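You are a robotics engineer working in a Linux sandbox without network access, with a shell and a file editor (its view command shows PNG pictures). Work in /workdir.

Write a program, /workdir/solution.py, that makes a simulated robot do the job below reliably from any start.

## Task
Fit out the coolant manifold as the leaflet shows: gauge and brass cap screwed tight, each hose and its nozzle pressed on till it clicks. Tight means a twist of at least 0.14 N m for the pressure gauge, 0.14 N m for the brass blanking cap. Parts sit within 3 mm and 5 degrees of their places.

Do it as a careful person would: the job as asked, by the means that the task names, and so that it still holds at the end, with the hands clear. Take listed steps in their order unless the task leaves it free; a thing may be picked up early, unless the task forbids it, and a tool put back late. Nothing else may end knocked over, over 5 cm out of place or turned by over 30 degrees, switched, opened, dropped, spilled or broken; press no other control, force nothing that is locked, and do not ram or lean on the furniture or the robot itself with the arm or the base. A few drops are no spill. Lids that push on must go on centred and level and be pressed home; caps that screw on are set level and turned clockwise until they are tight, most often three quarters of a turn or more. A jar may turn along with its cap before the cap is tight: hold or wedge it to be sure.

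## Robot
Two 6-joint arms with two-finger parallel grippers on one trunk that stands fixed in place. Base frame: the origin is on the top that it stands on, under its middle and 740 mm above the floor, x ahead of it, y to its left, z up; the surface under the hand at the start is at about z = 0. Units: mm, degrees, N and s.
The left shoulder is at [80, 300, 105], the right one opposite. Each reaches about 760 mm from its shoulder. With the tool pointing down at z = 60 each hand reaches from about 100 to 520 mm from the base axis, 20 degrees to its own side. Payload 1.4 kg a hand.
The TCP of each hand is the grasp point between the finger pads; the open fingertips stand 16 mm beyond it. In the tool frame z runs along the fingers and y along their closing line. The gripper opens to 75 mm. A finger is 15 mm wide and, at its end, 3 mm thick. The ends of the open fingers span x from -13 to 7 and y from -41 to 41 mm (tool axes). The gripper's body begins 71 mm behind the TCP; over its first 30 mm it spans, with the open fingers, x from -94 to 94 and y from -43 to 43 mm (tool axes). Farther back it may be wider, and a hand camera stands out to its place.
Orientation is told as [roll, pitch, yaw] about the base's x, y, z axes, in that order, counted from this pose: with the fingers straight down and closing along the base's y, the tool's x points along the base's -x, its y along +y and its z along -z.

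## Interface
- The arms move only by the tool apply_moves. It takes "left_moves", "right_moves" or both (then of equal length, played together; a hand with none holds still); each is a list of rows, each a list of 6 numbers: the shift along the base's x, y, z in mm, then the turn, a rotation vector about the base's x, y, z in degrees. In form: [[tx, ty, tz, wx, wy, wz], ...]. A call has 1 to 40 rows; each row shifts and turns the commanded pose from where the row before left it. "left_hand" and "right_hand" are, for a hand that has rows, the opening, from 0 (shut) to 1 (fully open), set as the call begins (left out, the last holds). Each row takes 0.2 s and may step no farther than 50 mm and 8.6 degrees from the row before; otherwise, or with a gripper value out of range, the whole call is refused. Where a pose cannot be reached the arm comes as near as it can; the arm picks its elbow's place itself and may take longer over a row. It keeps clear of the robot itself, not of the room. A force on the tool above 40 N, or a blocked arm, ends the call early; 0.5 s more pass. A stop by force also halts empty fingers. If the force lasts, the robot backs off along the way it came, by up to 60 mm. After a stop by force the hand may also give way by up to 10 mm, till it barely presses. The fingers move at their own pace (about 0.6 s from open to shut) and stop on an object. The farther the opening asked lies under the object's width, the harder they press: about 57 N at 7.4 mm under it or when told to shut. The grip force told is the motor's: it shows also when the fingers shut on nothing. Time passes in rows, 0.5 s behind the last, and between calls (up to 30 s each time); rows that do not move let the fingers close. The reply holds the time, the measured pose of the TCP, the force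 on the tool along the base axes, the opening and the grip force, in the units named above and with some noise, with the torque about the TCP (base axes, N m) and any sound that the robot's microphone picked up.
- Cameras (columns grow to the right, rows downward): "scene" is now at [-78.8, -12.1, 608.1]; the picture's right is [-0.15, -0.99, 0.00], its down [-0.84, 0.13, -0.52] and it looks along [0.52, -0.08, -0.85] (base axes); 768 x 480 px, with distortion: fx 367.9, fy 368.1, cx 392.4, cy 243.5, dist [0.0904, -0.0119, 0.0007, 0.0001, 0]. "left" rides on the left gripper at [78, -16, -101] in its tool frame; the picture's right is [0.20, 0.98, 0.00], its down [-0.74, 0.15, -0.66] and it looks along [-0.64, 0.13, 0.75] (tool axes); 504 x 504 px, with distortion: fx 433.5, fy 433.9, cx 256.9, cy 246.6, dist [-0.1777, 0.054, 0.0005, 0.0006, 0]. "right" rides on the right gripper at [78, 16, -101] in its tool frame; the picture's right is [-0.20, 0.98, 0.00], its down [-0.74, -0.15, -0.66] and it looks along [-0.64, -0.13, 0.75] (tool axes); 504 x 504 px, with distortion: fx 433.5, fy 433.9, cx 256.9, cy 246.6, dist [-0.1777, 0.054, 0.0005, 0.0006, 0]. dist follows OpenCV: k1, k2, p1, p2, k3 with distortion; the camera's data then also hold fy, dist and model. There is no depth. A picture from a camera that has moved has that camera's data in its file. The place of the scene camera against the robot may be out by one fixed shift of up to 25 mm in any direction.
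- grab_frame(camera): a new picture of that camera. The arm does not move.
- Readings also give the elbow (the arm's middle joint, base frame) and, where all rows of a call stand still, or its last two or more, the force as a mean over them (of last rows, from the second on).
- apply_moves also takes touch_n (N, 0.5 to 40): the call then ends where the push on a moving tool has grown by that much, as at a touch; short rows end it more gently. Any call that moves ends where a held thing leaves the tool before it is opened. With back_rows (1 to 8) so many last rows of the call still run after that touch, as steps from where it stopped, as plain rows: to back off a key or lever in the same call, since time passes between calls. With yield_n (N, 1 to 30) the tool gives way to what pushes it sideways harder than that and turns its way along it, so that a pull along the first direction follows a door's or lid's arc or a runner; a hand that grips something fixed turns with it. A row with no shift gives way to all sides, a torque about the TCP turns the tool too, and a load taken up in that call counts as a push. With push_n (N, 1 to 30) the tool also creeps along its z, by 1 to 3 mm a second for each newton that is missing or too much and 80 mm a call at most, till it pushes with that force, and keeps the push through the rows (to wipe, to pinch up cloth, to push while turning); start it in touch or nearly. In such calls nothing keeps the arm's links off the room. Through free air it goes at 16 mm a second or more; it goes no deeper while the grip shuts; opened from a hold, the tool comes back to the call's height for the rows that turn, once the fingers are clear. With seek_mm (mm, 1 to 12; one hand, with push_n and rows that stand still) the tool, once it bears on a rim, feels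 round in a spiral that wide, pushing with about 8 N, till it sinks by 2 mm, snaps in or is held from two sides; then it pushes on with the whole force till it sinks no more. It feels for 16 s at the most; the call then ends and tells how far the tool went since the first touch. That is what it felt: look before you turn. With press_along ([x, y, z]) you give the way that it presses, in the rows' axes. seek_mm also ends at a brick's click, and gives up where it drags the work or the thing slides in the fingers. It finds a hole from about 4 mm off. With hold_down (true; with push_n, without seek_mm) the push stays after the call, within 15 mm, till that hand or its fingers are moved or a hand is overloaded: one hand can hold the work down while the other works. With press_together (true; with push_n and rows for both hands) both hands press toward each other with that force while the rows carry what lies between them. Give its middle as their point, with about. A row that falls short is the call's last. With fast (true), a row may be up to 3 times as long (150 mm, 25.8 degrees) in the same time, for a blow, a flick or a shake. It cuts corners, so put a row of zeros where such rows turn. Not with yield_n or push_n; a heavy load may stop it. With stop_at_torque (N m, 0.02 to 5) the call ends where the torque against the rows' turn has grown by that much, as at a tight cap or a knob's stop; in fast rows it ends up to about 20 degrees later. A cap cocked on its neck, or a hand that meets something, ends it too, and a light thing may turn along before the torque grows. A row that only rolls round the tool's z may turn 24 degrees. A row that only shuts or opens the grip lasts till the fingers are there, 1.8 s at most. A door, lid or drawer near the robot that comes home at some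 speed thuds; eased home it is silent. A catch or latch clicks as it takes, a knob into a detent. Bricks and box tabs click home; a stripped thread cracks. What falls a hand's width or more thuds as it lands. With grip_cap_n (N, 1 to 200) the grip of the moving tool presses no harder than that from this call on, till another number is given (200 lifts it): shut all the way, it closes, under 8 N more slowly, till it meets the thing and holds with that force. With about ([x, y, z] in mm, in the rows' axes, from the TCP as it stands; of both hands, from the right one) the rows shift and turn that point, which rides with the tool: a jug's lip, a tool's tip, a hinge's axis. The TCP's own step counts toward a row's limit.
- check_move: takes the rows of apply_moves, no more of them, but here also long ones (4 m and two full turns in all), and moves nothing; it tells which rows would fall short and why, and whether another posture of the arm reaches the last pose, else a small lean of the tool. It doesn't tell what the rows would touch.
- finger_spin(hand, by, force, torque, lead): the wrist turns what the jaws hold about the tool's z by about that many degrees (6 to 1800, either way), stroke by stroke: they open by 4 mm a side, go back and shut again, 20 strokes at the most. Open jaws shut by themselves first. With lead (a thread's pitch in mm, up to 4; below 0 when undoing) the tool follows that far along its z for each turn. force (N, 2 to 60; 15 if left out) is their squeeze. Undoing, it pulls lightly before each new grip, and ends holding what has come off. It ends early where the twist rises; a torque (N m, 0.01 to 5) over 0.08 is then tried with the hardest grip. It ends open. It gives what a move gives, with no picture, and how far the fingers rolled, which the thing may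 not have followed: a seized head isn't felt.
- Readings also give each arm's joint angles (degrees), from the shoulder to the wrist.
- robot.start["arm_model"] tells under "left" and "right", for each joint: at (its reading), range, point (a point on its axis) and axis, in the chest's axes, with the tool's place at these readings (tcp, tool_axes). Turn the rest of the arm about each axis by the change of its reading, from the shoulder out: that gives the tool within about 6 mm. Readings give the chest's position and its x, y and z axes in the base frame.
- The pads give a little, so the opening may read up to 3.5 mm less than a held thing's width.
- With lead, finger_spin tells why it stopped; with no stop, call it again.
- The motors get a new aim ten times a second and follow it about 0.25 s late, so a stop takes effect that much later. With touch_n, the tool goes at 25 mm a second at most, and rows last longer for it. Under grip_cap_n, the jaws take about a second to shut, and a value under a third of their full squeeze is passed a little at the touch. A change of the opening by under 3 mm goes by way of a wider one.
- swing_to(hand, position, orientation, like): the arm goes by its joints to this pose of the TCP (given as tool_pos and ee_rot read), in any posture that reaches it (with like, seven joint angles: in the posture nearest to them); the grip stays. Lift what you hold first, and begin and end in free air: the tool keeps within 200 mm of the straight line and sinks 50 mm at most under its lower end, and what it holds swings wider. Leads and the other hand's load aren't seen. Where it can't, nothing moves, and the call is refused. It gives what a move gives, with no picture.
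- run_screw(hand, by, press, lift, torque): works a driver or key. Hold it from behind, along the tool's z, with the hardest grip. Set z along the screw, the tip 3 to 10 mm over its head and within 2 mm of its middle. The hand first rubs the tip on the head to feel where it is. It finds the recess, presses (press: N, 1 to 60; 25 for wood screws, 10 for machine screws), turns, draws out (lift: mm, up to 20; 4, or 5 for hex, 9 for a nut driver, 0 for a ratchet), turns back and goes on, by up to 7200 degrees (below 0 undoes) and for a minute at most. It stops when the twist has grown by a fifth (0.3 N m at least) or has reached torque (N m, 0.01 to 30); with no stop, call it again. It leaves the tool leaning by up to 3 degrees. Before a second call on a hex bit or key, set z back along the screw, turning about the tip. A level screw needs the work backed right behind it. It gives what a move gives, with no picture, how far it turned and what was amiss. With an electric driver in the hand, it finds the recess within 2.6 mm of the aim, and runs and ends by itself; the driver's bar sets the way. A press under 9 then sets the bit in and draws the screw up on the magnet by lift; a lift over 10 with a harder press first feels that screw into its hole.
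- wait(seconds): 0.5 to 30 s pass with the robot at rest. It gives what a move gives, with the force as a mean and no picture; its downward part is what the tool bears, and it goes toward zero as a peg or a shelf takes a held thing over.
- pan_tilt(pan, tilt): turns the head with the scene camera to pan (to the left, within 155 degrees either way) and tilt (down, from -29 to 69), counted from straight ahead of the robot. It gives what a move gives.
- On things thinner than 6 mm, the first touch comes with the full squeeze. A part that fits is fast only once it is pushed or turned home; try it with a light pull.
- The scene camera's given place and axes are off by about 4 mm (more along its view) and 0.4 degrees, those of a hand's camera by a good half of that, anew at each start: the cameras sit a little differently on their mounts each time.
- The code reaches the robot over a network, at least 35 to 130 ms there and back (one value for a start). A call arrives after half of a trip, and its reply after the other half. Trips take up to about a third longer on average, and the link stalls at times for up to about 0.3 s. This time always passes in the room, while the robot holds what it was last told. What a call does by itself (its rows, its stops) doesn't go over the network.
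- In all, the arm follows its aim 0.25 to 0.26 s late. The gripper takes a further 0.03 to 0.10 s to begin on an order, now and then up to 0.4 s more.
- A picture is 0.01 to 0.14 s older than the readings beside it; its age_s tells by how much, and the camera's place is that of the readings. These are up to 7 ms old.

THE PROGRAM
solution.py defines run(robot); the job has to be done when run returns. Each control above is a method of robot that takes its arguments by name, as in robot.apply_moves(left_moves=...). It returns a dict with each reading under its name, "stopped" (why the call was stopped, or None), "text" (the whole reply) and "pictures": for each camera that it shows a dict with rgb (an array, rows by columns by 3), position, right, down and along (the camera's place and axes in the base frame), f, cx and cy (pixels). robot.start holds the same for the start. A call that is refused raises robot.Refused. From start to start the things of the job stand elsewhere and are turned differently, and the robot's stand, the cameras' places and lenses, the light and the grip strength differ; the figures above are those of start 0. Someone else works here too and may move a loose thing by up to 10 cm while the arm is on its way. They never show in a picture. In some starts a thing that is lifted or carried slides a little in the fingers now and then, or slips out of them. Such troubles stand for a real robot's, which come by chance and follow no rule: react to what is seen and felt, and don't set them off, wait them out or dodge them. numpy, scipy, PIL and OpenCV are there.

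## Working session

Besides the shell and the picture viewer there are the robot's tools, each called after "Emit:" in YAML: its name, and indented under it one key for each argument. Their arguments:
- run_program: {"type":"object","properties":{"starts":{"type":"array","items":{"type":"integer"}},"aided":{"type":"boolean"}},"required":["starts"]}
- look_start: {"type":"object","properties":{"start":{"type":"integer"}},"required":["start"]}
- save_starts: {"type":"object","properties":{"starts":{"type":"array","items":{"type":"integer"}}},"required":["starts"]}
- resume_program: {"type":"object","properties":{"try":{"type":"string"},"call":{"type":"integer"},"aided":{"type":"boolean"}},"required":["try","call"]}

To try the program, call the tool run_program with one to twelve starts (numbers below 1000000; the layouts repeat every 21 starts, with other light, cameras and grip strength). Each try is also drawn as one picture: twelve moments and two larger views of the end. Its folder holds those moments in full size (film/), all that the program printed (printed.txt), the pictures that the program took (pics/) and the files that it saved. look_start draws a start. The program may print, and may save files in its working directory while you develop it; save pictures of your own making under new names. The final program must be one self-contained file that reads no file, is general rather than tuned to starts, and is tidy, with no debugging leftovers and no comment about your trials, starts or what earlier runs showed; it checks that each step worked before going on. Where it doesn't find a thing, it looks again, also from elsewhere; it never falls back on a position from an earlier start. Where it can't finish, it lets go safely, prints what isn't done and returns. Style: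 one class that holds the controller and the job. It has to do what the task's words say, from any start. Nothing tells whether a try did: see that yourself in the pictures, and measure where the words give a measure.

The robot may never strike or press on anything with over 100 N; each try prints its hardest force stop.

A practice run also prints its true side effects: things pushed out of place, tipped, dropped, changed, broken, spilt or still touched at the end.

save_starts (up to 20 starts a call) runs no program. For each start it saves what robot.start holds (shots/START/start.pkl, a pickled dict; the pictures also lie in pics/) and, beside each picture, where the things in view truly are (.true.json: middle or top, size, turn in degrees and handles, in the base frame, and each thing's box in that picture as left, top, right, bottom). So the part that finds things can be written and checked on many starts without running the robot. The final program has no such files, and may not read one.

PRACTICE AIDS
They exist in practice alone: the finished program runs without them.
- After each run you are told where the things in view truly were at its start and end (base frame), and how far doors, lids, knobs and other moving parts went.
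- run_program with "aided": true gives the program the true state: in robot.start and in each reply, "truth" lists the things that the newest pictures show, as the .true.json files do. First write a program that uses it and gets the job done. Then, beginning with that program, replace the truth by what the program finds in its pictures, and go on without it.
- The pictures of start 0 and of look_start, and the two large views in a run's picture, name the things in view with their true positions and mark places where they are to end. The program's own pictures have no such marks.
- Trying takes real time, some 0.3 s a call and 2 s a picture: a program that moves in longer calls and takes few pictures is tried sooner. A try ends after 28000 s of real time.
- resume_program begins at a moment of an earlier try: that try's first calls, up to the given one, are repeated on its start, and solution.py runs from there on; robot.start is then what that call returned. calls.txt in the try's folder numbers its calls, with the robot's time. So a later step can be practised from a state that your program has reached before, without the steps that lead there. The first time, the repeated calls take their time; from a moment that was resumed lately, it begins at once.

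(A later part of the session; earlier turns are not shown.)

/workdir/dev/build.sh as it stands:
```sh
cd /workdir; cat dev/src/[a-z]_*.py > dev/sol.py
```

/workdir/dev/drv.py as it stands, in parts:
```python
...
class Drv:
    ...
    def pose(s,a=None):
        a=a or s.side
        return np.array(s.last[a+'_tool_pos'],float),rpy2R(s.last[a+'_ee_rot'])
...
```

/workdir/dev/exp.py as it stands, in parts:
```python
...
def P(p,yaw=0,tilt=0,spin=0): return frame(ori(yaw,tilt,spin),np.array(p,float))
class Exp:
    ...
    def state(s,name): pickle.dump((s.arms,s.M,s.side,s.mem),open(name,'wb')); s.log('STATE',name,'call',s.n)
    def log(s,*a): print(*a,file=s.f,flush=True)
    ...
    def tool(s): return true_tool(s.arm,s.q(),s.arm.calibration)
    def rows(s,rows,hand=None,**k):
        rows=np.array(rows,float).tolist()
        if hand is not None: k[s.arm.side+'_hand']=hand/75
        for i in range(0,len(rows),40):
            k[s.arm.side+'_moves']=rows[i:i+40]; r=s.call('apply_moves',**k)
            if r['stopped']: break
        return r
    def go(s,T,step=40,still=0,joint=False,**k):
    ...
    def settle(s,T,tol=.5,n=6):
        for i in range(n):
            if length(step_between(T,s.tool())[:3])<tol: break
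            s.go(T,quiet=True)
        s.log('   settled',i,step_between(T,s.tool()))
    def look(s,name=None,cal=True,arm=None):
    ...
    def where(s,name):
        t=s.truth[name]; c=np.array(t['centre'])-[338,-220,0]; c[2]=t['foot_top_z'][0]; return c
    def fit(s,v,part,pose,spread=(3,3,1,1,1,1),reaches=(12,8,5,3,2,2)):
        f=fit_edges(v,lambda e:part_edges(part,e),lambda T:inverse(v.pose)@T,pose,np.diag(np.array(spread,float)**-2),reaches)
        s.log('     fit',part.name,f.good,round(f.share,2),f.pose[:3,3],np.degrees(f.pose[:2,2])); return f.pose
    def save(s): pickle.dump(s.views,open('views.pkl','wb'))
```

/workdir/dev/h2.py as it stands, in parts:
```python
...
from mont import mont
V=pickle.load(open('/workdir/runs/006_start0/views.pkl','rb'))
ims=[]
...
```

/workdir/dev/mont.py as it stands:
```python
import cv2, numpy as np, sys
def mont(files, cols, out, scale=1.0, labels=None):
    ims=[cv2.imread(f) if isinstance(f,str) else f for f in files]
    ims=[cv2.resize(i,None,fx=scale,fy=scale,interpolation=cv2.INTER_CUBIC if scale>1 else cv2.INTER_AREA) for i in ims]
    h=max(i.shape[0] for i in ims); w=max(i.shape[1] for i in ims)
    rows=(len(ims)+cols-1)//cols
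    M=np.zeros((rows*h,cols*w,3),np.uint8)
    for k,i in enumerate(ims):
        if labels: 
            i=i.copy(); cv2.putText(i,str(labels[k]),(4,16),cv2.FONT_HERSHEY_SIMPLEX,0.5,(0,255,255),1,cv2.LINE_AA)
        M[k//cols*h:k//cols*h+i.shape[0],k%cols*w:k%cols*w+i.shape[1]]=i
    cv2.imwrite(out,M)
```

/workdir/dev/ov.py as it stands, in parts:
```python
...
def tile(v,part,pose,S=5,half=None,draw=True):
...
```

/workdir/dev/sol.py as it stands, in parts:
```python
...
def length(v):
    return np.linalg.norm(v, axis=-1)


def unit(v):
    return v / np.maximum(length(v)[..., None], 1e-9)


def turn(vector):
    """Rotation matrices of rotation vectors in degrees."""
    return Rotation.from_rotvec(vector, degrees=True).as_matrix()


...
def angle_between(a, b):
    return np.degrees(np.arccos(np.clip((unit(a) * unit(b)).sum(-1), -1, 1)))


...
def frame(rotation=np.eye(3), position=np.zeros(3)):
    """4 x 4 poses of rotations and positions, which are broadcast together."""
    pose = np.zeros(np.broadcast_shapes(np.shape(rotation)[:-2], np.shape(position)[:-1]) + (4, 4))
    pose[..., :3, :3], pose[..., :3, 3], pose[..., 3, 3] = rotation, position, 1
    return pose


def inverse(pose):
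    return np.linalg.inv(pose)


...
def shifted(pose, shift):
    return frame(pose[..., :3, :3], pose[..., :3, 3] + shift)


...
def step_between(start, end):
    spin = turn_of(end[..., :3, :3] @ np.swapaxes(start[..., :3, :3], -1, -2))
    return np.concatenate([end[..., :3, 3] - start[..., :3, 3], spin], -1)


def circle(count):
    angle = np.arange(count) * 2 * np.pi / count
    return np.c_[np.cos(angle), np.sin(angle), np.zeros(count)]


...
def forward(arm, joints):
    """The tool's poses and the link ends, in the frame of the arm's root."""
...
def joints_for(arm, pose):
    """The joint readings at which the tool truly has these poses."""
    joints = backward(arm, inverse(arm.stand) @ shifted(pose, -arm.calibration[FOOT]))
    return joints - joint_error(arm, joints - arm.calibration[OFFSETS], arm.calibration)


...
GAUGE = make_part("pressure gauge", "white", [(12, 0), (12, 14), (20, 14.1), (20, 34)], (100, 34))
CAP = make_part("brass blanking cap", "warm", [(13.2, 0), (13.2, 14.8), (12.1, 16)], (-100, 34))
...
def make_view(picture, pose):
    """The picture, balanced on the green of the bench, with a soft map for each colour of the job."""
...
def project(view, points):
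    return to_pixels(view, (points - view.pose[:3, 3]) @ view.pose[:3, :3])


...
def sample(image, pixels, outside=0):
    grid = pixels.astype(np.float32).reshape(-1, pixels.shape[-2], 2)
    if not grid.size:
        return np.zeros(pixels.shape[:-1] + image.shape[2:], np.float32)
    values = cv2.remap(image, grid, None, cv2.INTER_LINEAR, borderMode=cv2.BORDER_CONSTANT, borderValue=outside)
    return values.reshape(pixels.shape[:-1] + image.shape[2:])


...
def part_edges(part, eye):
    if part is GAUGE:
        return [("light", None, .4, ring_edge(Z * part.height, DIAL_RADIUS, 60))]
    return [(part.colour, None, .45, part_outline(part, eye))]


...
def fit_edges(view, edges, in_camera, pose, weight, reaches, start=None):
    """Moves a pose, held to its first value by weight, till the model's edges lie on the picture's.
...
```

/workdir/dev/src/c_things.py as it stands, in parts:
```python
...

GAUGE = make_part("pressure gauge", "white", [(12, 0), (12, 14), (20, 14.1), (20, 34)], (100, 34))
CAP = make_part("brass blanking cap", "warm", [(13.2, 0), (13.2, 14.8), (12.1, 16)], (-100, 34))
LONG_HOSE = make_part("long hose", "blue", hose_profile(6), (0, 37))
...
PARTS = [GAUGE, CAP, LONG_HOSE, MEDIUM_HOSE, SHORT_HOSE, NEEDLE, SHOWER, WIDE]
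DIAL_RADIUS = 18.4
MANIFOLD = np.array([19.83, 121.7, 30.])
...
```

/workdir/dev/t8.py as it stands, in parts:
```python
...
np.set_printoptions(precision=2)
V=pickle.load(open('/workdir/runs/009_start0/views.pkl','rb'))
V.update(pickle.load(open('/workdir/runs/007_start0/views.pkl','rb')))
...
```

View /workdir/tmp/a.png

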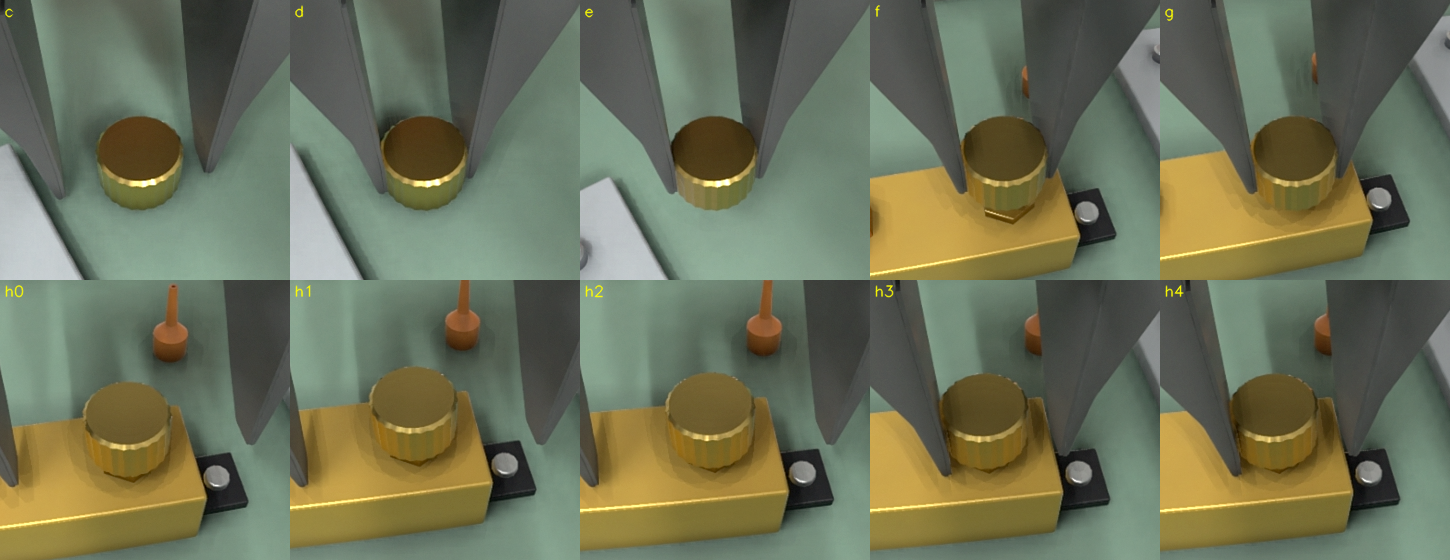

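```bash
cd /workdir; grep look runs/012_start0/log.txt; cat > dev/t9.py <<'E'
import sys; sys.path.insert(0,'/workdir/dev')
from ov import *
V=pickle.load(open('/workdir/runs/012_start0/views.pkl','rb')); ims=[]
for k in ('a','b','c','d','e','f','g','h0','h1','h2'):
    d=V[k]; v=make_view(d['p'],d['pose']); t=d['truth']['brass blanking cap']; p=np.array(t['centre'])-[339.3,-220.2,8]
    f=fit_edges(v,lambda e:part_edges(CAP,e),lambda T:inverse(v.pose)@T,frame(position=p),np.diag(np.array([8,8,8,.1,.1,1])**-2),(24,16,8,5,3,2,2))
    print(k,'true',p,'fit',f.pose[:3,3],f.good,'tool',d['tool'][:3,3],'read',d['other']['right'][:3,3], 'dist',length(v.pose[:3,3]-p).round(1),length(v.pose[:3,3]-f.pose[:3,3]).round(1))
    if k in 'cefg': ims.append(tile(v,CAP,f.pose,3,(60,60)))
mont(ims,4,'/workdir/tmp/a.png')
E
python3 dev/t9.py
```

```text
2   look 6 184 0.89 [-0.9  0.9  0.1  0.2  0.1  0.3]
4   look 9 0 0.0 [0. 0. 0. 0. 0. 0.]
6   look 9 0 0.0 [0. 0. 0. 0. 0. 0.]
13   look 9 0 0.0 [0. 0. 0. 0. 0. 0.]
16   look 9 0 0.0 [0. 0. 0. 0. 0. 0.]
18   look 9 0 0.0 [0. 0. 0. 0. 0. 0.]
27   look 7 88 0.75 [-0.2  0.3  0.2  0.1  0.1 -0.1]
29   look 6 83 0.72 [-0.6  0.3  0.3  0.1  0.1 -0. ]
31   look 6 83 0.75 [-0.2  0.7  0.   0.1  0.   0.1]
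33   look 6 78 0.72 [-0.   0.5 -0.   0.1 -0.   0.1]
35   look 6 76 0.69 [ 0.2  0.5  0.1  0.1 -0.   0.1]
37   look 6 75 0.71 [ 0.2 -0.2 -0.  -0.1 -0.1 -0.1]
39   look 6 75 0.71 [ 0.2 -0.2 -0.1 -0.  -0.1 -0.1]
a true [  80.7 -262.8    0. ] fit [  83.  -268.1   -2.4] 52 tool [  68.7 -265.2   71.4] read [  69.1 -265.2   71.7] dist 191.5 196.0
b true [  80.7 -262.8    0. ] fit [  82.9 -265.9   -1.6] 46 tool [  81.3 -268.7   38.2] read [  81.8 -268.6   38.4] dist 159.8 162.9
c true [  80.7 -262.8    0. ] fit [  82.  -268.1   -1.1] 51 tool [  82.4 -265.9   17.9] read [  82.6 -266.2   17.8] dist 142.6 145.6
d true [  80.7 -263.8    0. ] fit [  82.1 -268.6   -1.2] 40 tool [  81.8 -267.9   17.5] read [  81.8 -268.1   17.3] dist 142.2 145.2
e true [  70.7 -257.8   38. ] fit [  72.5 -261.4   36.6] 47 tool [  72.2 -260.9   55.3] read [  72.8 -260.5   55.2] dist 142.3 145.3
f true [ -2.3 -98.8  50. ] fit [  0.7 -99.2  46.1] 33 tool [ -0.9 -98.8  65.5] read [ -0.3 -99.5  65.6] dist 141.6 146.5
g true [ -3.3 -97.8  41. ] fit [ -0.8 -99.1  37. ] 36 tool [ -2.5 -98.9  56. ] read [ -2.  -99.4  56.3] dist 141.6 146.5
h0 true [  0.7 -99.8  38. ] fit [   2.  -100.1   35.8] 20 tool [  -1.4 -102.2   48.8] read [  -1.3 -102.7   48.7] dist 139.8 142.4
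h1 true [  0.7 -99.8  37. ] fit [   0.7 -100.    36.5] 20 tool [  -5.5 -102.8   45.3] read [  -5.3 -103.5   45.2] dist 140.2 140.7
h2 true [  0.7 -99.8  36. ] fit [   1.1 -100.    35.6] 19 tool [  -2.8 -101.2   44.8] read [  -2.7 -101.8   44.7] dist 139.0 139.6
```

View /workdir/tmp/a.png

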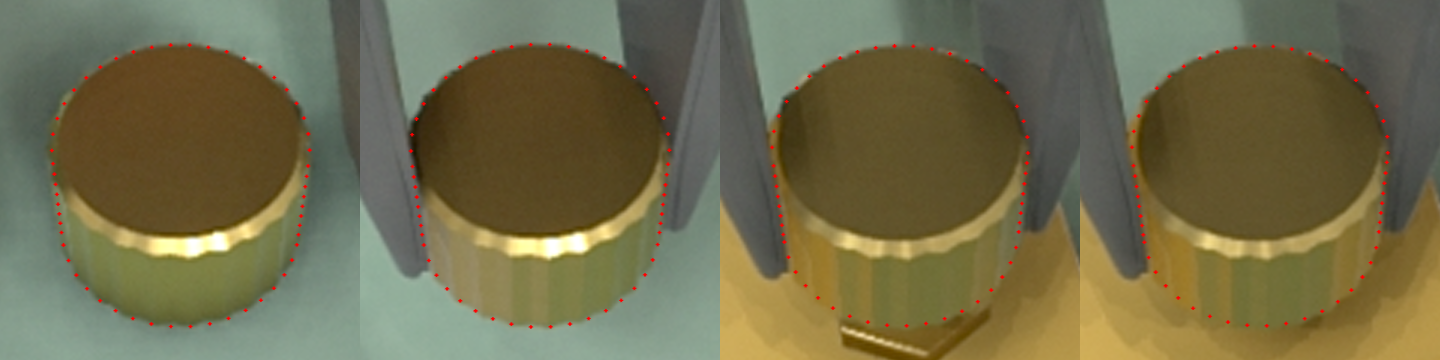

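```bash
cd /workdir; sed -i 's/-\[338,-220,0\]/-[339.3,-220.2,0]/' dev/exp.py; sed -i 's/\[(13.2, 0), (13.2, 14.8), (12.1, 16)\]/[(12.85, 0), (12.85, 14.9), (11.8, 16)]/' dev/src/c_things.py; sh dev/build.sh; cat > solution.py <<'E'
import sys; sys.path.insert(0,'/workdir/dev')
from exp import *
def run(robot):
    e=Exp(robot,'/workdir/runs/012_start0/s2.pkl'); O=np.zeros(6)
    def see(k): v=e.look(k); t=e.truth['brass blanking cap']; e.log('     ',k,t['centre'],t['tilt'],t['yaw'],t['foot_top_z'],e.last['right_moment'],e.last['right_contact_force']); e.save()
    e.rows([[0,0,10,0,0,0]])
    for i in range(5):
        T=P([0.7,-100,52],45,0); e.go(T,hand=36,quiet=True); e.settle(T,.7); e.rows([O],hand=0); see(f'{i}')
        for j in range(6):
            r=e.rows([[0,0,0,0,0,-5]]*3+[O]*2,stop_at_torque=.3,quiet=True); see(f'{i}_{j}')
            if r['stopped'] or abs(r['right_moment'][2])>.35: e.log(r['stopped'],r['text'][-200:]); e.state('s3.pkl'); return
        e.rows([O],hand=36)
E
```

```text
(no output)
```

Emit:
resume_program:
  try: "012_start0"
  call: 45
  aided: true

```text
start 0: the program ran to its end; ended at 184 s after 10 calls; force stops 0; side effects: none; picture: runs/013_start0/film.png
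truly, at the start (base frame, mm): pressure gauge middle [188.0, -225.0, 17.0], turned 12.0 degrees; brass blanking cap middle [420.0, -483.0, 8.0], turned -177.0 degrees; long coolant hose middle [432.0, 16.0, 63.0], turned -67.0 degrees; medium coolant hose middle [383.0, -5.0, 49.0], turned -67.0 degrees; short coolant hose middle [399.0, -161.0, 25.0], turned 22.0 degrees; needle nozzle middle [420.0, -353.0, 20.0], turned 165.0 degrees; shower nozzle middle [306.0, -199.0, 16.0], turned 20.0 degrees; wide nozzle middle [198.0, -289.0, 14.0], turned 86.0 degrees; yellow collet middle [419.0, 182.0, 23.0], turned -90.0 degrees; blue collet middle [363.0, 182.0, 23.0], turned -90.0 degrees; blue collet middle [307.0, 182.0, 23.0], turned -90.0 degrees; knurled collet nut middle [255.0, 289.0, 11.0], turned -90.0 degrees; nozzle peg board middle [340.0, -425.0, 9.0], turned -90.0 degrees; ball stylus middle [419.0, 128.0, 47.0], turned -90.0 degrees; spot drill middle [363.0, 128.0, 43.0], turned -90.0 degrees; collet block middle [335.0, 155.0, 9.0], turned -90.0 degrees
truly, at the end (base frame, mm): pressure gauge middle [188.0, -225.0, 17.0], turned 12.0 degrees; brass blanking cap middle [466.0, -301.0, 8.0], turned -168.0 degrees; long coolant hose middle [432.0, 16.0, 63.0], turned -67.0 degrees; medium coolant hose middle [383.0, -5.0, 49.0], turned -67.0 degrees; short coolant hose middle [399.0, -161.0, 25.0], turned 22.0 degrees; needle nozzle middle [420.0, -353.0, 20.0], turned 165.0 degrees; shower nozzle middle [306.0, -199.0, 16.0], turned 20.0 degrees; wide nozzle middle [198.0, -289.0, 14.0], turned 86.0 degrees; nozzle peg board middle [340.0, -425.0, 9.0], turned -90.0 degrees; yellow collet middle [419.0, 182.0, 23.0], turned -90.0 degrees;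 blue collet middle [363.0, 182.0, 23.0], turned -90.0 degrees; blue collet middle [307.0, 182.0, 23.0], turned -90.0 degrees; knurled collet nut middle [255.0, 289.0, 11.0], turned -90.0 degrees; ball stylus middle [419.0, 128.0, 47.0], turned -90.0 degrees; spot drill middle [363.0, 128.0, 43.0], turned -90.0 degrees; knurled collet nut middle [255.0, 363.0, 11.0], turned -90.0 degrees
```

```bash
cd /workdir; cut -c1-300 runs/013_start0/log.txt | grep -v ' look'| sed 's/apply_moves//'
```

```text
1  173.4 p [  -2.3 -101.7   59.7] r [  -0.4   -1.2 -104.5] F [-1.3, 0.8, 0.0] M [0.02, -0.02, 0.0] o 75.0 0.1  
   settled 4 [ 0.3 -0.2  0.1 -0.1 -0.2  0. ]
7  182.4 p [   1.4 -100.4   52.1] r [-0.3 -0.2 45. ] F [-0.1, 0.7, -0.3] M [-0.1, -0.06, 0.01] o 12.4 58.0  
      0 [466.0, -301.0, 8.0] 180 -168.0 [0.0, 16.0] [-0.1, -0.06, 0.01] [-0.1, 0.7, -0.3]
      0_0 [466.0, -301.0, 8.0] 180 -168.0 [0.0, 16.0] [0.05, 0.02, -0.22] [0.9, -0.2, 0.2]
stopped in row 2 (right hand): the torque grew by the amount asked; the commanded pose is now the measured one st axes: [[1.0, 0.0, 0.0], [0.0, 1.0, 0.0], [0.0, 0.0, 1.0]]
head pan, tilt: [-8.5, 58.4]
stopped in row 2 (right hand): the torque grew by the amount asked; the commanded pose is now the measured one
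STATE s3.pkl call 10
```

View /workdir/runs/013_start0/film.png

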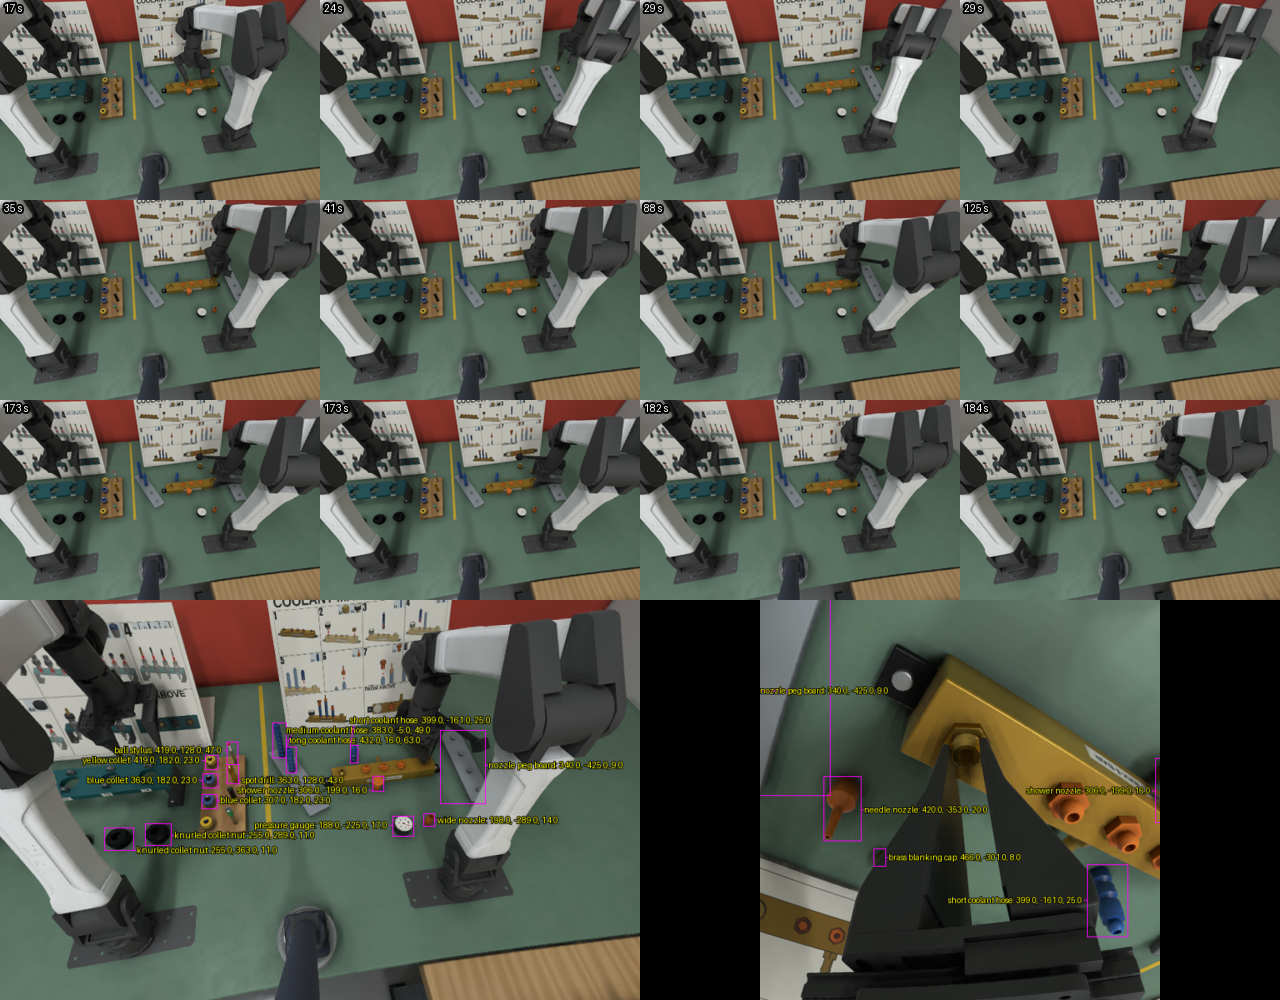

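```bash
cd /workdir; paste <(sed -n 34,48p runs/012_start0/calls.txt) <(sed -n 34,48p runs/013_start0/calls.txt); ls runs/013_start0/pics | head -40 | tr '\n' ' '
```

```text
34 40.0 s apply_moves	34 39.2 s apply_moves
35 40.7 s apply_moves	35 39.9 s apply_moves
36 41.5 s apply_moves	36 40.7 s apply_moves
37 41.5 s grab_frame	37 40.7 s grab_frame
38 44.6 s apply_moves	38 43.8 s apply_moves
39 44.6 s grab_frame	39 43.8 s grab_frame
40 80.7 s finger_spin	40 87.8 s finger_spin
41 80.7 s grab_frame	41 87.8 s grab_frame
42 125.5 s finger_spin	42 124.9 s finger_spin
43 125.5 s grab_frame	43 124.9 s grab_frame
44 171.6 s finger_spin	44 172.6 s finger_spin
45 171.7 s grab_frame	45 172.6 s grab_frame
46 181.0 s finger_spin	46 173.4 s apply_moves
47 181.0 s grab_frame	47 178.3 s apply_moves
48 183.1 s finger_spin	48 179.2 s apply_moves
057_right.json 057_right.png 066_right.json 066_right.png 068_right.json 068_right.png 
```

```bash
cd /workdir; cat > solution.py <<'E'
import sys; sys.path.insert(0,'/workdir/dev')
from exp import *
def run(robot):
    e=Exp(robot,'/workdir/runs/005_start0/s1.pkl'); O=np.zeros(6)
    def see(k): 
        v=e.look(k); t=e.truth['brass blanking cap']; e.log('     ',k,np.array(t['centre'])-[339.3,-220.2,8],t['tilt'],t['yaw'],'tool',e.tool()[:3,3],e.last['right_moment'],e.last['right_contact_force'],e.last['right_opening']); e.save()
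    e.go(P([-20,-50,130],0,15),joint=True,still=3,quiet=True); e.look()
    p=e.where('brass blanking cap')+[0,-4,0]
    e.go(P(p+[-10,5,70],-20,8),joint=True,still=3,hand=45,quiet=True); v=e.look('a'); F=e.fit(v,CAP,frame(position=p),(8,8,3,.1,.1,1),(24,16,8,5,3,2))
    G=P(F[:3,3]+[0,0,19],-20,0)
    e.go(shifted(G,[0,0,20]),still=3,quiet=True); v=e.look('b'); F=e.fit(v,CAP,F,(8,8,3,.1,.1,1),(24,16,8,5,3,2))
    G=P(F[:3,3]+[0,0,19]+unit(np.array([.94,-.34,0]))*-1,-20,0)
    e.go(G,quiet=True); e.settle(G); 
    e.rows([O],hand=0); v=e.look('d'); F=e.fit(v,CAP,F)
    H=inverse(v.tool)@F
    e.go(shifted(G,[-10,5,45]),still=3,quiet=True); v=e.look('e'); F=e.fit(v,CAP,v.tool@H,(4,4,4,1,1,1)); H=inverse(v.tool)@F; e.log(H[:3,3])
    if e.last['right_opening']<10: e.save(); return
    T=shifted(P([0,-100,47],80,0)@frame(position=-H[:3,3]),0)
    e.go(shifted(T,[0,0,10]),joint=True,quiet=True); e.go(T,quiet=True);e.settle(T); see('f')
    e.mem['H']=H; e.mem['T']=T; e.save(); e.state('s2.pkl')
    e.rows([O]*12,push_n=5); see('g')
    for i in range(7):
        if i:
            e.rows([O],hand=36); see('open')
            T=P([0.5,-100,53],80,0); e.go(T,quiet=True); e.settle(T,.7); e.rows([O],hand=0); see(f'{i}')
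        for j in range(4):
            r=e.rows([[0,0,0,0,0,-8]]*5+[O]*2,stop_at_torque=.3,quiet=True,**(dict(push_n=4) if i==0 else {})); see(f'{i}_{j}')
            if r['stopped']: e.log(r['stopped']); break
        if r['stopped']: break
    e.state('s3.pkl')
    for j in range(6): e.rows([[0,0,0,0,0,-3]]+[O]*2,quiet=True); see(f't{j}')
E
```

```text
(no output)
```

Emit:
resume_program:
  try: "005_start0"
  call: 10
  aided: true

```text
start 0: the program ran to its end; ended at 173 s after 147 calls; force stops 0; side effects: coolant blank is still touched; picture: runs/014_start0/film.png
truly, at the start (base frame, mm): pressure gauge middle [188.0, -225.0, 17.0], turned 12.0 degrees; brass blanking cap middle [420.0, -483.0, 8.0], turned -177.0 degrees; long coolant hose middle [432.0, 16.0, 63.0], turned -67.0 degrees; medium coolant hose middle [383.0, -5.0, 49.0], turned -67.0 degrees; short coolant hose middle [399.0, -161.0, 25.0], turned 22.0 degrees; needle nozzle middle [420.0, -353.0, 20.0], turned 165.0 degrees; shower nozzle middle [306.0, -199.0, 16.0], turned 20.0 degrees; wide nozzle middle [198.0, -289.0, 14.0], turned 86.0 degrees; yellow collet middle [419.0, 182.0, 23.0], turned -90.0 degrees; blue collet middle [363.0, 182.0, 23.0], turned -90.0 degrees; blue collet middle [307.0, 182.0, 23.0], turned -90.0 degrees; knurled collet nut middle [255.0, 289.0, 11.0], turned -90.0 degrees; nozzle peg board middle [340.0, -425.0, 9.0], turned -90.0 degrees; ball stylus middle [419.0, 128.0, 47.0], turned -90.0 degrees; spot drill middle [363.0, 128.0, 43.0], turned -90.0 degrees; collet block middle [335.0, 155.0, 9.0], turned -90.0 degrees
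truly, at the end (base frame, mm): pressure gauge middle [188.0, -225.0, 17.0], turned 12.0 degrees; brass blanking cap middle [340.0, -320.0, 42.0], turned -77.0 degrees; long coolant hose middle [432.0, 16.0, 63.0], turned -67.0 degrees; medium coolant hose middle [383.0, -5.0, 49.0], turned -67.0 degrees; short coolant hose middle [399.0, -161.0, 25.0], turned 22.0 degrees; needle nozzle middle [420.0, -353.0, 20.0], turned 165.0 degrees; shower nozzle middle [306.0, -199.0, 16.0], turned 20.0 degrees; wide nozzle middle [198.0, -289.0, 14.0], turned 86.0 degrees; nozzle peg board middle [340.0, -425.0, 9.0], turned -90.0 degrees; yellow collet middle [419.0, 182.0, 23.0], turned -90.0 degrees; blue collet middle [363.0, 182.0, 23.0], turned -90.0 degrees; blue collet middle [307.0, 182.0, 23.0], turned -90.0 degrees; knurled collet nut middle [255.0, 289.0, 11.0], turned -90.0 degrees; ball stylus middle [419.0, 128.0, 47.0], turned -90.0 degrees; spot drill middle [363.0, 128.0, 43.0], turned -90.0 degrees; knurled collet nut middle [255.0, 363.0, 11.0], turned -90.0 degrees
```

```bash
cd /workdir; cut -c1-200 runs/014_start0/log.txt | grep -v ' look'| sed 's/apply_moves//'
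```

```text
     fit brass blanking cap 50 0.89 [  81.6 -266.7    0.3] [0. 0.]
     fit brass blanking cap 43 0.77 [  81.6 -265.4    0.9] [0. 0.]
   settled 4 [ 0.4 -0.2  0.2  0.   0.2  0.1]
12  30.3 p [  81.  -265.9   20. ] r [ -0.3   0.  -20. ] F [-1.6, 0.6, -0.6] M [0.0, 0.01, -0.01] o 25.0 57.1  
     fit brass blanking cap 43 0.77 [  81.5 -266.5    0.4] [-0.1 -0.1]
     fit brass blanking cap 43 0.77 [  70.1 -261.    41.4] [ 0.4 -0.1]
[-0.7 -0.1 19.3]
   settled 5 [ 0.8 -0.   0.7 -0.1 -0.2  0. ]
      f [  0.7 -98.8  49. ] 1 -77.0 tool [  -0.6 -100.8   66.4] [0.01, 0.01, 0.0] [-0.3, -0.1, 0.5] 25.0
STATE s2.pkl call 24
25  45.8 p [  -0.1 -101.3   55.7] r [-0.4 -0.5 80.1] F [1.8, 0.4, 4.6] M [0.03, 0.19, 0.03] o 25.0 56.8  
      g [  0.7 -99.8  38. ] 0 -77.0 tool [  -0.1 -101.3   55.7] [0.03, 0.19, 0.03] [1.8, 0.4, 4.6] 25.0
      0_0 [  0.7 -99.8  38. ] 0 -117.0 tool [  -0.4 -101.4   55.4] [-0.12, -0.04, 0.04] [-1.9, 2.3, 3.3] 25.0
      0_1 [  0.7 -99.8  38. ] 0 -157.0 tool [  -0.7 -101.4   54.5] [-0.78, 0.07, 0.08] [1.1, 4.2, 4.2] 24.9
      0_2 [  0.7 -99.8  38. ] 0 162.0 tool [  -1.3 -102.    53.6] [-0.84, 0.8, 0.07] [4.7, 4.3, 5.4] 25.8
      0_3 [  0.7 -99.8  37. ] 0 119.0 tool [  -1.6 -102.1   52.9] [-0.1, 0.91, 0.03] [5.1, 1.3, 3.8] 26.5
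35  55.1 p [  -1.7 -103.5   52.8] r [  6.   -8.4 -79.9] F [1.1, 0.2, -0.1] M [0.01, -0.01, 0.03] o 36.1 0.0  
      open [  0.7 -99.8  37. ] 0 119.0 tool [  -1.7 -103.5   52.8] [0.01, -0.01, 0.03] [1.1, 0.2, -0.1] 36.1
   settled 4 [ 0.4 -0.1 -0.2 -0.2  0.2  0. ]
42  64.3 p [  -0.2 -100.    52.8] r [ 0.4  0.3 80. ] F [-0.7, -0.7, 0.1] M [-0.01, 0.09, 0.03] o 25.0 57.2  
      1 [  0.7 -99.8  37. ] 0 125.0 tool [  -0.2 -100.    52.8] [-0.01, 0.09, 0.03] [-0.7, -0.7, 0.1] 25.0
      1_0 [  0.7 -99.8  37. ] 0 87.0 tool [   0.2 -101.    52.7] [-0.24, -0.12, 0.01] [-1.5, 2.2, 1.1] 25.0
      1_1 [  0.7 -99.8  37. ] 0 47.0 tool [   0.  -101.3   52.2] [-0.73, 0.06, 0.01] [1.1, 3.5, 1.3] 25.0
      1_2 [  0.7 -99.8  37. ] 0 7.0 tool [  -0.4 -101.6   51.3] [-0.79, 0.67, 0.05] [3.3, 5.3, -0.3] 25.6
      1_3 [  0.7 -99.8  37. ] 0 -35.0 tool [  -1.3 -101.6   50.4] [-0.25, 0.99, 0.06] [4.9, 2.1, -0.2] 26.5
52  73.9 p [  -1.9 -102.8   50.4] r [  5.5  -8.2 -79.5] F [0.9, -0.5, -0.1] M [-0.03, 0.0, -0.02] o 36.2 0.1  
      open [  0.7 -99.8  37. ] 0 -35.0 tool [  -1.9 -102.8   50.4] [-0.03, 0.0, -0.02] [0.9, -0.5, -0.1] 36.2
   settled 5 [ 0.2 -0.5 -0.   0.2  0.   0.4]
60  84.1 p [  -0.3 -100.4   53. ] r [ 0.3  0.  80.5] F [-0.6, -0.1, -0.1] M [-0.02, -0.03, -0.01] o 25.0 56.8  
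      2 [  0.7 -99.8  37. ] 0 -33.0 tool [  -0.3 -100.4   53. ] [-0.02, -0.03, -0.01] [-0.6, -0.1, -0.1] 25.0
      2_0 [  0.7 -99.8  37. ] 0 -71.0 tool [  -0.  -100.7   52.6] [-0.36, -0.22, 0.01] [-1.1, 2.5, 0.2] 25.0
      2_1 [  0.7 -99.8  37. ] 0 -111.0 tool [  -0.1 -101.1   52.3] [-0.72, -0.09, 0.05] [0.6, 3.6, -0.4] 25.2
      2_2 [  0.7 -99.8  36. ] 0 -150.0 tool [  -0.6 -101.3   51.8] [-0.91, 0.59, 0.04] [3.7, 4.5, 0.9] 25.4
      2_3 [  0.7 -99.8  36. ] 0 169.0 tool [  -1.3 -101.1   51.3] [-0.23, 0.74, 0.05] [4.7, 3.0, 0.1] 26.1
70  93.4 p [  -1.9 -104.7   55. ] r [  5.1  -8.4 -79.6] F [0.4, 0.6, 0.6] M [-0.02, -0.01, -0.02] o 35.9 0.1  
      open [  0.7 -99.8  36. ] 0 169.0 tool [  -1.9 -104.7   55. ] [-0.02, -0.01, -0.02] [0.4, 0.6, 0.6] 35.9
   settled 1 [-0.4 -0.2 -0.3 -0.2 -0.   0.3]
74  100.4 p [  -0.4 -100.9   52.7] r [-0.1  0.2 80.5] F [0.8, 0.3, 0.2] M [-0.07, -0.21, 0.0] o 24.9 56.9  
      3 [  0.7 -99.8  36. ] 0 170.0 tool [  -0.4 -100.9   52.7] [-0.07, -0.21, 0.0] [0.8, 0.3, 0.2] 24.9
      3_0 [  0.7 -99.8  36. ] 0 131.0 tool [  -0.8 -101.4   52.4] [-0.39, -0.19, 0.03] [-1.8, 1.9, -0.1] 24.9
      3_1 [  0.7 -99.8  36. ] 0 92.0 tool [  -1.2 -101.    52.3] [-0.74, -0.09, 0.05] [0.9, 4.2, 1.2] 25.0
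      3_2 [  0.7 -99.8  36. ] 0 52.0 tool [  -1.4 -101.1   51.8] [-0.85, 0.73, 0.02] [4.3, 5.5, 1.0] 25.9
      3_3 [  0.7 -99.8  36. ] 0 10.0 tool [  -2.1 -100.7   51.2] [-0.26, 1.01, 0.09] [6.0, 2.3, -0.5] 26.2
84  110.0 p [  -4.2 -105.8   50.6] r [  5.6  -7.5 -79.4] F [0.9, 0.2, -0.5] M [0.03, 0.01, -0.02] o 36.4 0.1  
      open [  0.7 -99.8  36. ] 0 10.0 tool [  -4.2 -105.8   50.6] [0.03, 0.01, -0.02] [0.9, 0.2, -0.5] 36.4
   settled 5 [-0.2  0.4  0.5 -0.1 -0.1  0.1]
92  120.1 p [ -0.5 -99.8  53.3] r [-0.   0.1 80. ] F [-1.0, 0.0, 0.5] M [-0.02, -0.07, 0.01] o 24.5 56.9  
      4 [  0.7 -99.8  36. ] 0 11.0 tool [ -0.5 -99.8  53.3] [-0.02, -0.07, 0.01] [-1.0, 0.0, 0.5] 24.5
      4_0 [  0.7 -99.8  36. ] 0 -28.0 tool [  -0.3 -100.7   53.3] [-0.12, -0.07, 0.03] [-1.6, 1.3, 0.4] 24.5
      4_1 [  0.7 -99.8  35. ] 0 -68.0 tool [  -0.5 -100.9   52.7] [-0.68, 0.12, 0.08] [-0.6, 3.4, 0.2] 24.6
      4_2 [  0.7 -99.8  35. ] 0 -109.0 tool [  -1.  -101.    52.1] [-0.74, 0.65, 0.07] [3.5, 4.3, 1.2] 25.7
      4_3 [  0.7 -99.8  35. ] 0 -151.0 tool [  -1.5 -101.3   51.4] [-0.11, 1.0, 0.02] [5.2, 2.2, -0.3] 26.0
102  129.5 p [  -1.7 -102.6   51.5] r [  5.1  -7.5 -80. ] F [1.4, -0.3, 0.0] M [-0.03, 0.03, -0.03] o 35.9 0.1  
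      open [  0.7 -99.8  35. ] 0 -151.0 tool [  -1.7 -102.6   51.5] [-0.03, 0.03, -0.03] [1.4, -0.3, 0.0] 35.9
   settled 5 [ 0.8  0.5 -0.1 -0.1 -0.  -0. ]
111  140.2 p [ -0.3 -99.7  52.7] r [ 0.2  0.3 80. ] F [-0.9, -0.5, -0.1] M [0.0, -0.05, 0.01] o 24.8 57.1  
      5 [  0.7 -99.8  35. ] 0 -151.0 tool [ -0.3 -99.7  52.7] [0.0, -0.05, 0.01] [-0.9, -0.5, -0.1] 24.8
      5_0 [  0.7 -99.8  35. ] 0 170.0 tool [  -0.3 -100.7   52.7] [-0.25, -0.05, 0.05] [-1.1, 1.9, -0.3] 24.8
      5_1 [  0.7 -99.8  35. ] 0 131.0 tool [  -0.3 -100.8   52.2] [-0.59, 0.09, 0.0] [1.4, 3.2, 0.4] 24.8
      5_2 [  0.7 -99.8  35. ] 0 92.0 tool [  -0.9 -101.2   51.4] [-0.63, 0.41, 0.06] [2.4, 3.4, 0.3] 25.5
      5_3 [  0.7 -99.8  35. ] 0 51.0 tool [  -1.5 -101.    51.1] [-0.18, 1.0, 0.0] [5.0, 2.1, 0.3] 25.6
121  149.5 p [  -2.2 -103.8   53.2] r [  5.2  -8.2 -79.8] F [0.0, -0.3, 0.2] M [-0.01, -0.01, 0.03] o 35.6 0.0  
      open [  0.7 -99.8  35. ] 0 51.0 tool [  -2.2 -103.8   53.2] [-0.01, -0.01, 0.03] [0.0, -0.3, 0.2] 35.6
   settled 2 [-0.4  0.1  0.4 -0.1  0.1  0.1]
126  157.3 p [  -0.2 -100.3   53.5] r [ 0.1  0.2 80. ] F [0.3, -0.2, 0.2] M [0.0, 0.01, 0.03] o 24.8 57.0  
      6 [  0.7 -99.8  35. ] 0 51.0 tool [  -0.2 -100.3   53.5] [0.0, 0.01, 0.03] [0.3, -0.2, 0.2] 24.8
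      6_0 [  0.7 -99.8  34. ] 0 12.0 tool [  -0.9 -101.1   53.5] [-0.26, -0.12, 0.03] [-1.0, 2.0, 3.0] 24.8
      6_1 [  0.7 -99.8  34. ] 0 -28.0 tool [  -1.3 -101.3   53.1] [-0.62, 0.05, 0.03] [1.2, 2.9, 1.0] 24.8
      6_2 [  0.7 -99.8  34. ] 0 -66.0 tool [  -2.  -100.6   52.6] [-0.7, 0.41, 0.24] [2.5, 3.0, 0.7] 25.3
      6_3 [  0.7 -99.8  34. ] 0 -73.0 tool [ -3.1 -98.9  51.9] [-0.06, 0.19, -0.21] [-0.2, 0.1, 0.1] 25.7
stopped in row 4 (right hand): the torque grew by the amount asked; the commanded pose is now the measured one
STATE s3.pkl call 135
      t0 [  0.7 -99.8  34. ] 0 -73.0 tool [ -3.  -99.   51.9] [-0.28, 0.27, 0.08] [0.7, 1.3, -0.2] 25.7
      t1 [  0.7 -99.8  34. ] 0 -75.0 tool [ -3.  -98.8  51.9] [-0.4, 0.37, 0.19] [1.1, 1.8, 1.6] 25.7
      t2 [  0.7 -99.8  34. ] 0 -77.0 tool [ -2.9 -98.6  51.9] [-0.42, 0.42, 0.22] [1.4, 2.7, 1.6] 25.7
      t3 [  0.7 -99.8  34. ] 0 -77.0 tool [ -3. -98.  52.] [-0.44, 0.53, 0.25] [2.7, 1.2, -0.1] 25.6
      t4 [  0.7 -99.8  34. ] 0 -77.0 tool [ -3.1 -97.5  52. ] [-0.46, 0.59, 0.41] [3.6, 0.8, 0.4] 25.7
      t5 [  0.7 -99.8  34. ] 0 -77.0 tool [ -3.2 -97.2  52. ] [-0.52, 0.59, 0.51] [2.7, 3.2, 1.1] 25.7
```

```bash
cd /workdir; cat > dev/t10.py <<'E'
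import sys; sys.path.insert(0,'/workdir/dev')
from ov import *
import sol
V=pickle.load(open('/workdir/runs/009_start0/views.pkl','rb')); V.update(pickle.load(open('/workdir/runs/006_start0/views.pkl','rb'))); ims=[]
S=8
for k in ('g1','w1','h1','h4'):
    d=V[k]; v=make_view(d['p'],d['pose']); p=np.array([-151.3,-4.8,0])
    for R in (18,18.4,18.8):
        sol.DIAL_RADIUS=R
        f=fit_edges(v,lambda e:part_edges(GAUGE,e),lambda T:inverse(v.pose)@T,frame(position=p),np.diag(np.array([8,8,8,.1,.1,1])**-2),(24,24,16,12,8,5,3,2,2))
        c=f.pose[:3,3]; print(k,R,c,f.good,f.share)
    sol.DIAL_RADIUS=18.4
    f=fit_edges(v,lambda e:part_edges(GAUGE,e),lambda T:inverse(v.pose)@T,frame(position=p),np.diag(np.array([8,8,.1,.1,.1,1])**-2),(24,24,16,12,8,5,3,2,2)); c=f.pose[:3,3]
    print(angle_between(v.pose[:3,3]-c-20*Z,Z))
    side=unit(np.cross(c-v.pose[:3,3],Z))
    u,z=np.meshgrid(np.arange(-24,24,1/S),np.arange(70,-20,-1/S)); pts=c+u[...,None]*side+z[...,None]*Z
    im=sample(cv2.resize(v.rgb,None,fx=4,fy=4,interpolation=cv2.INTER_CUBIC),project(v,pts)*4+1.5); im=(np.clip(im/220,0,1)**.6*255).astype(np.uint8)[...,::-1].copy()
    for a in range(-20,21,5):
        for b in range(-15,70,5): cv2.circle(im,((a+24)*S,(70-b)*S),1,(0,0,255) if a and b%10 else (255,255,0),-1)
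    for b in range(0,70,10): cv2.putText(im,str(b),(0,(70-b)*S+4),0,.4,(0,0,255))
    ims.append(im)
mont(ims,4,'/workdir/tmp/a.png')
E
python3 dev/t10.py
```

```text
g1 18 [-151.6   -4.9   -0.9] 60 1.0
g1 18.4 [-150.4   -3.3   -4.1] 60 1.0
g1 18.8 [-149.1   -1.7   -7.4] 60 1.0
29.748050143119254
w1 18 [-151.3   -3.7   -1.9] 43 0.7166666666666667
w1 18.4 [-150.2   -1.    -4.8] 43 0.7166666666666667
w1 18.8 [-149.1    1.6   -7.8] 43 0.7166666666666667
41.61159303523822
h1 18 [-151.2  -10.1   -1. ] 60 1.0
h1 18.4 [-151.1  -16.3   -4. ] 60 1.0
h1 18.8 [-151.   -22.3   -6.8] 60 1.0
62.73230039609805
h4 18 [-151.3   -9.7   -0.9] 60 1.0
h4 18.4 [-151.1  -15.9   -3.8] 60 1.0
h4 18.8 [-151.   -21.9   -6.7] 60 1.0
62.747267685792764
```

View /workdir/tmp/a.png

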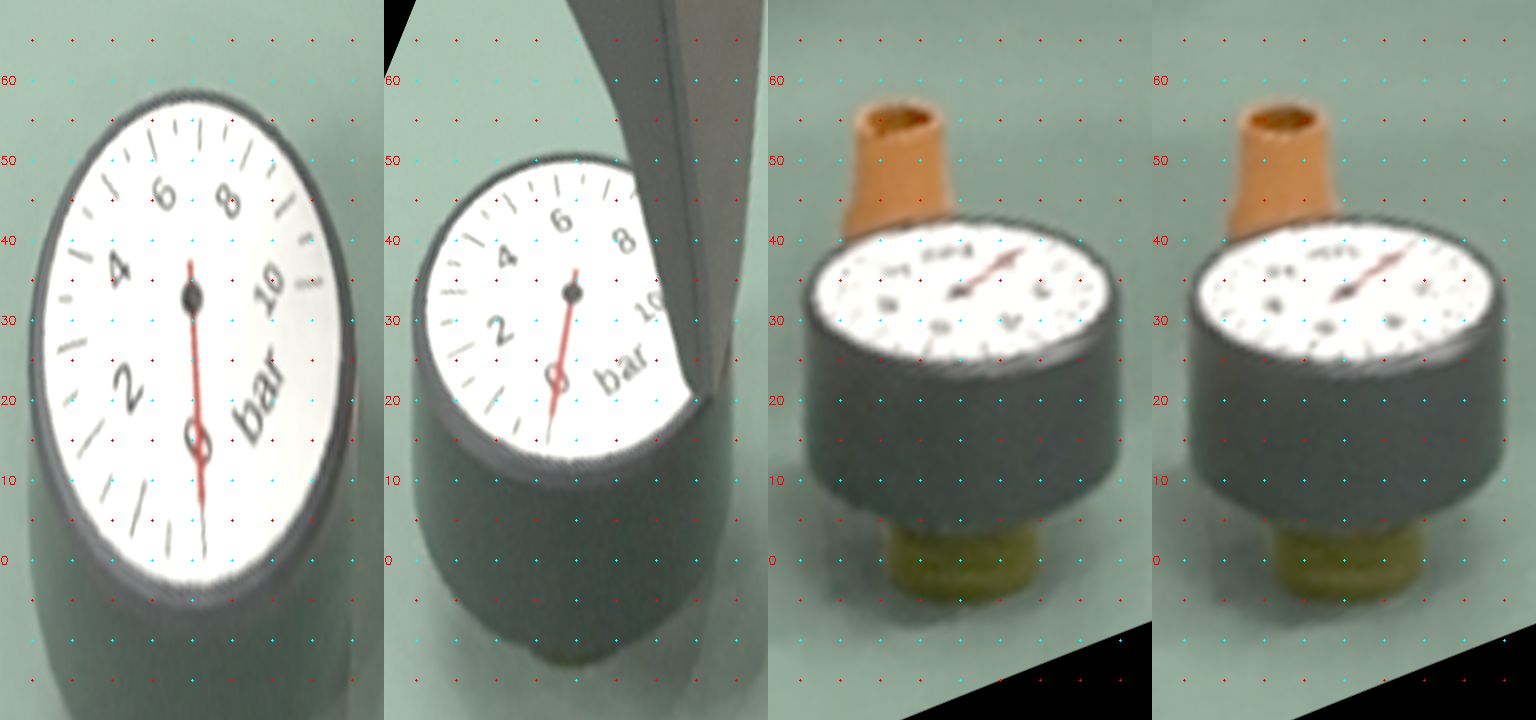

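```bash
cd /workdir; sed -i 's/DIAL_RADIUS = 18.4/DIAL_RADIUS = 17.85/; s/\[(12, 0), (12, 14), (20, 14.1), (20, 34)\]/[(9.5, 0), (9.5, 13.9), (20, 14), (20, 34)]/' dev/src/c_things.py; sh dev/build.sh; cat >> dev/exp.py <<'E'
def twist(e,T,deg,n,sink=0,**k):
    a=e.arm; Ts=np.array([frame(turn(-t*deg*Z)@T[:3,:3],T[:3,3]-t*sink*Z) for t in np.linspace(0,1,n+1)])
    R=a.root@forward(a,joints_for(a,Ts))[0]
    return e.rows(list(step_between(R[:-1],R[1:]))+[np.zeros(6)]*k.pop('still',0),**k),Ts[-1]
E
cat > solution.py <<'E'
import sys; sys.path.insert(0,'/workdir/dev')
from exp import *
def run(robot):
    e=Exp(robot,'/workdir/runs/005_start0/s1.pkl'); O=np.zeros(6); N='pressure gauge'
    def see(k): 
        v=e.look(k); t=e.truth[N]; e.log('     ',k,np.array(t['centre'])-[339.3,-220.2,17],t['tilt'],t['yaw'],'tool',e.tool()[:3,3],e.last['right_moment'],e.last['right_contact_force'],e.last['right_opening'],[l for l in e.last['text'].split('\n') if 'heard' in l]); e.save()
    e.go(P([-100,0,110],45,5),joint=True,still=3,quiet=True); e.look()
    p=e.where(N); e.log(p)
    e.go(P(p+[0,0,85],95,0),joint=True,still=3,hand=56); v=e.look('a');p=e.where(N); e.log(p); F=e.fit(v,GAUGE,frame(position=p),(8,8,1,.1,.1,1),(24,16,8,5,3,2))
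    G=P(F[:3,3]+[0,0,34],95,0)
    e.go(shifted(G,[0,0,20]),still=3,quiet=True); v=e.look('b'); F=e.fit(v,GAUGE,F,(8,8,3,.1,.1,1),(24,16,8,5,3,2))
    G=P(F[:3,3]+[0,0,34],95,0)
    e.go(G,quiet=True); e.settle(G); 
    e.rows([O],hand=0); v=e.look('d'); F=e.fit(v,GAUGE,F)
    H=inverse(v.tool)@F
    e.go(shifted(G,[10,5,55]),still=3,quiet=True); v=e.look('e'); F=e.fit(v,GAUGE,v.tool@H,(4,4,4,1,1,1)); H=inverse(v.tool)@F; e.log(H[:3,3])
    if e.last['right_opening']<10: e.save(); return
    T=shifted(P([0,100,47],120,0)@frame(position=-H[:3,3]),0)
    e.go(shifted(T,[0,0,10]),joint=True,quiet=True); e.go(T,quiet=True);e.settle(T); see('f')
    e.mem['H']=H; e.mem['T']=T; e.save(); e.state('s2.pkl')
    e.rows([O]*12,push_n=5); see('g')
    for i in range(8):
        if i:
            e.rows([O],hand=52,quiet=True)
            T=P([0.5,100,71-.7*i],120,0); e.go(T,quiet=True,joint=True); e.settle(T,.7); e.rows([O],hand=0,quiet=True); see(f'{i}')
        for j in range(2):
            r,T=twist(e,T,85,11,.35,stop_at_torque=.2,quiet=True,**(dict(push_n=4) if i==0 else {})); see(f'{i}_{j}')
            if r['stopped']: e.log(r['stopped']); break
        if r['stopped']: break
    e.state('s3.pkl'); T=frame(e.tool()[:3,:3],T[:3,3])
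    for j in range(20): 
        r,T=twist(e,T,3,1,still=2,quiet=True); see(f't{j}')
        if 'heard' in r['text']: break
E
```

```text
(no output)
```

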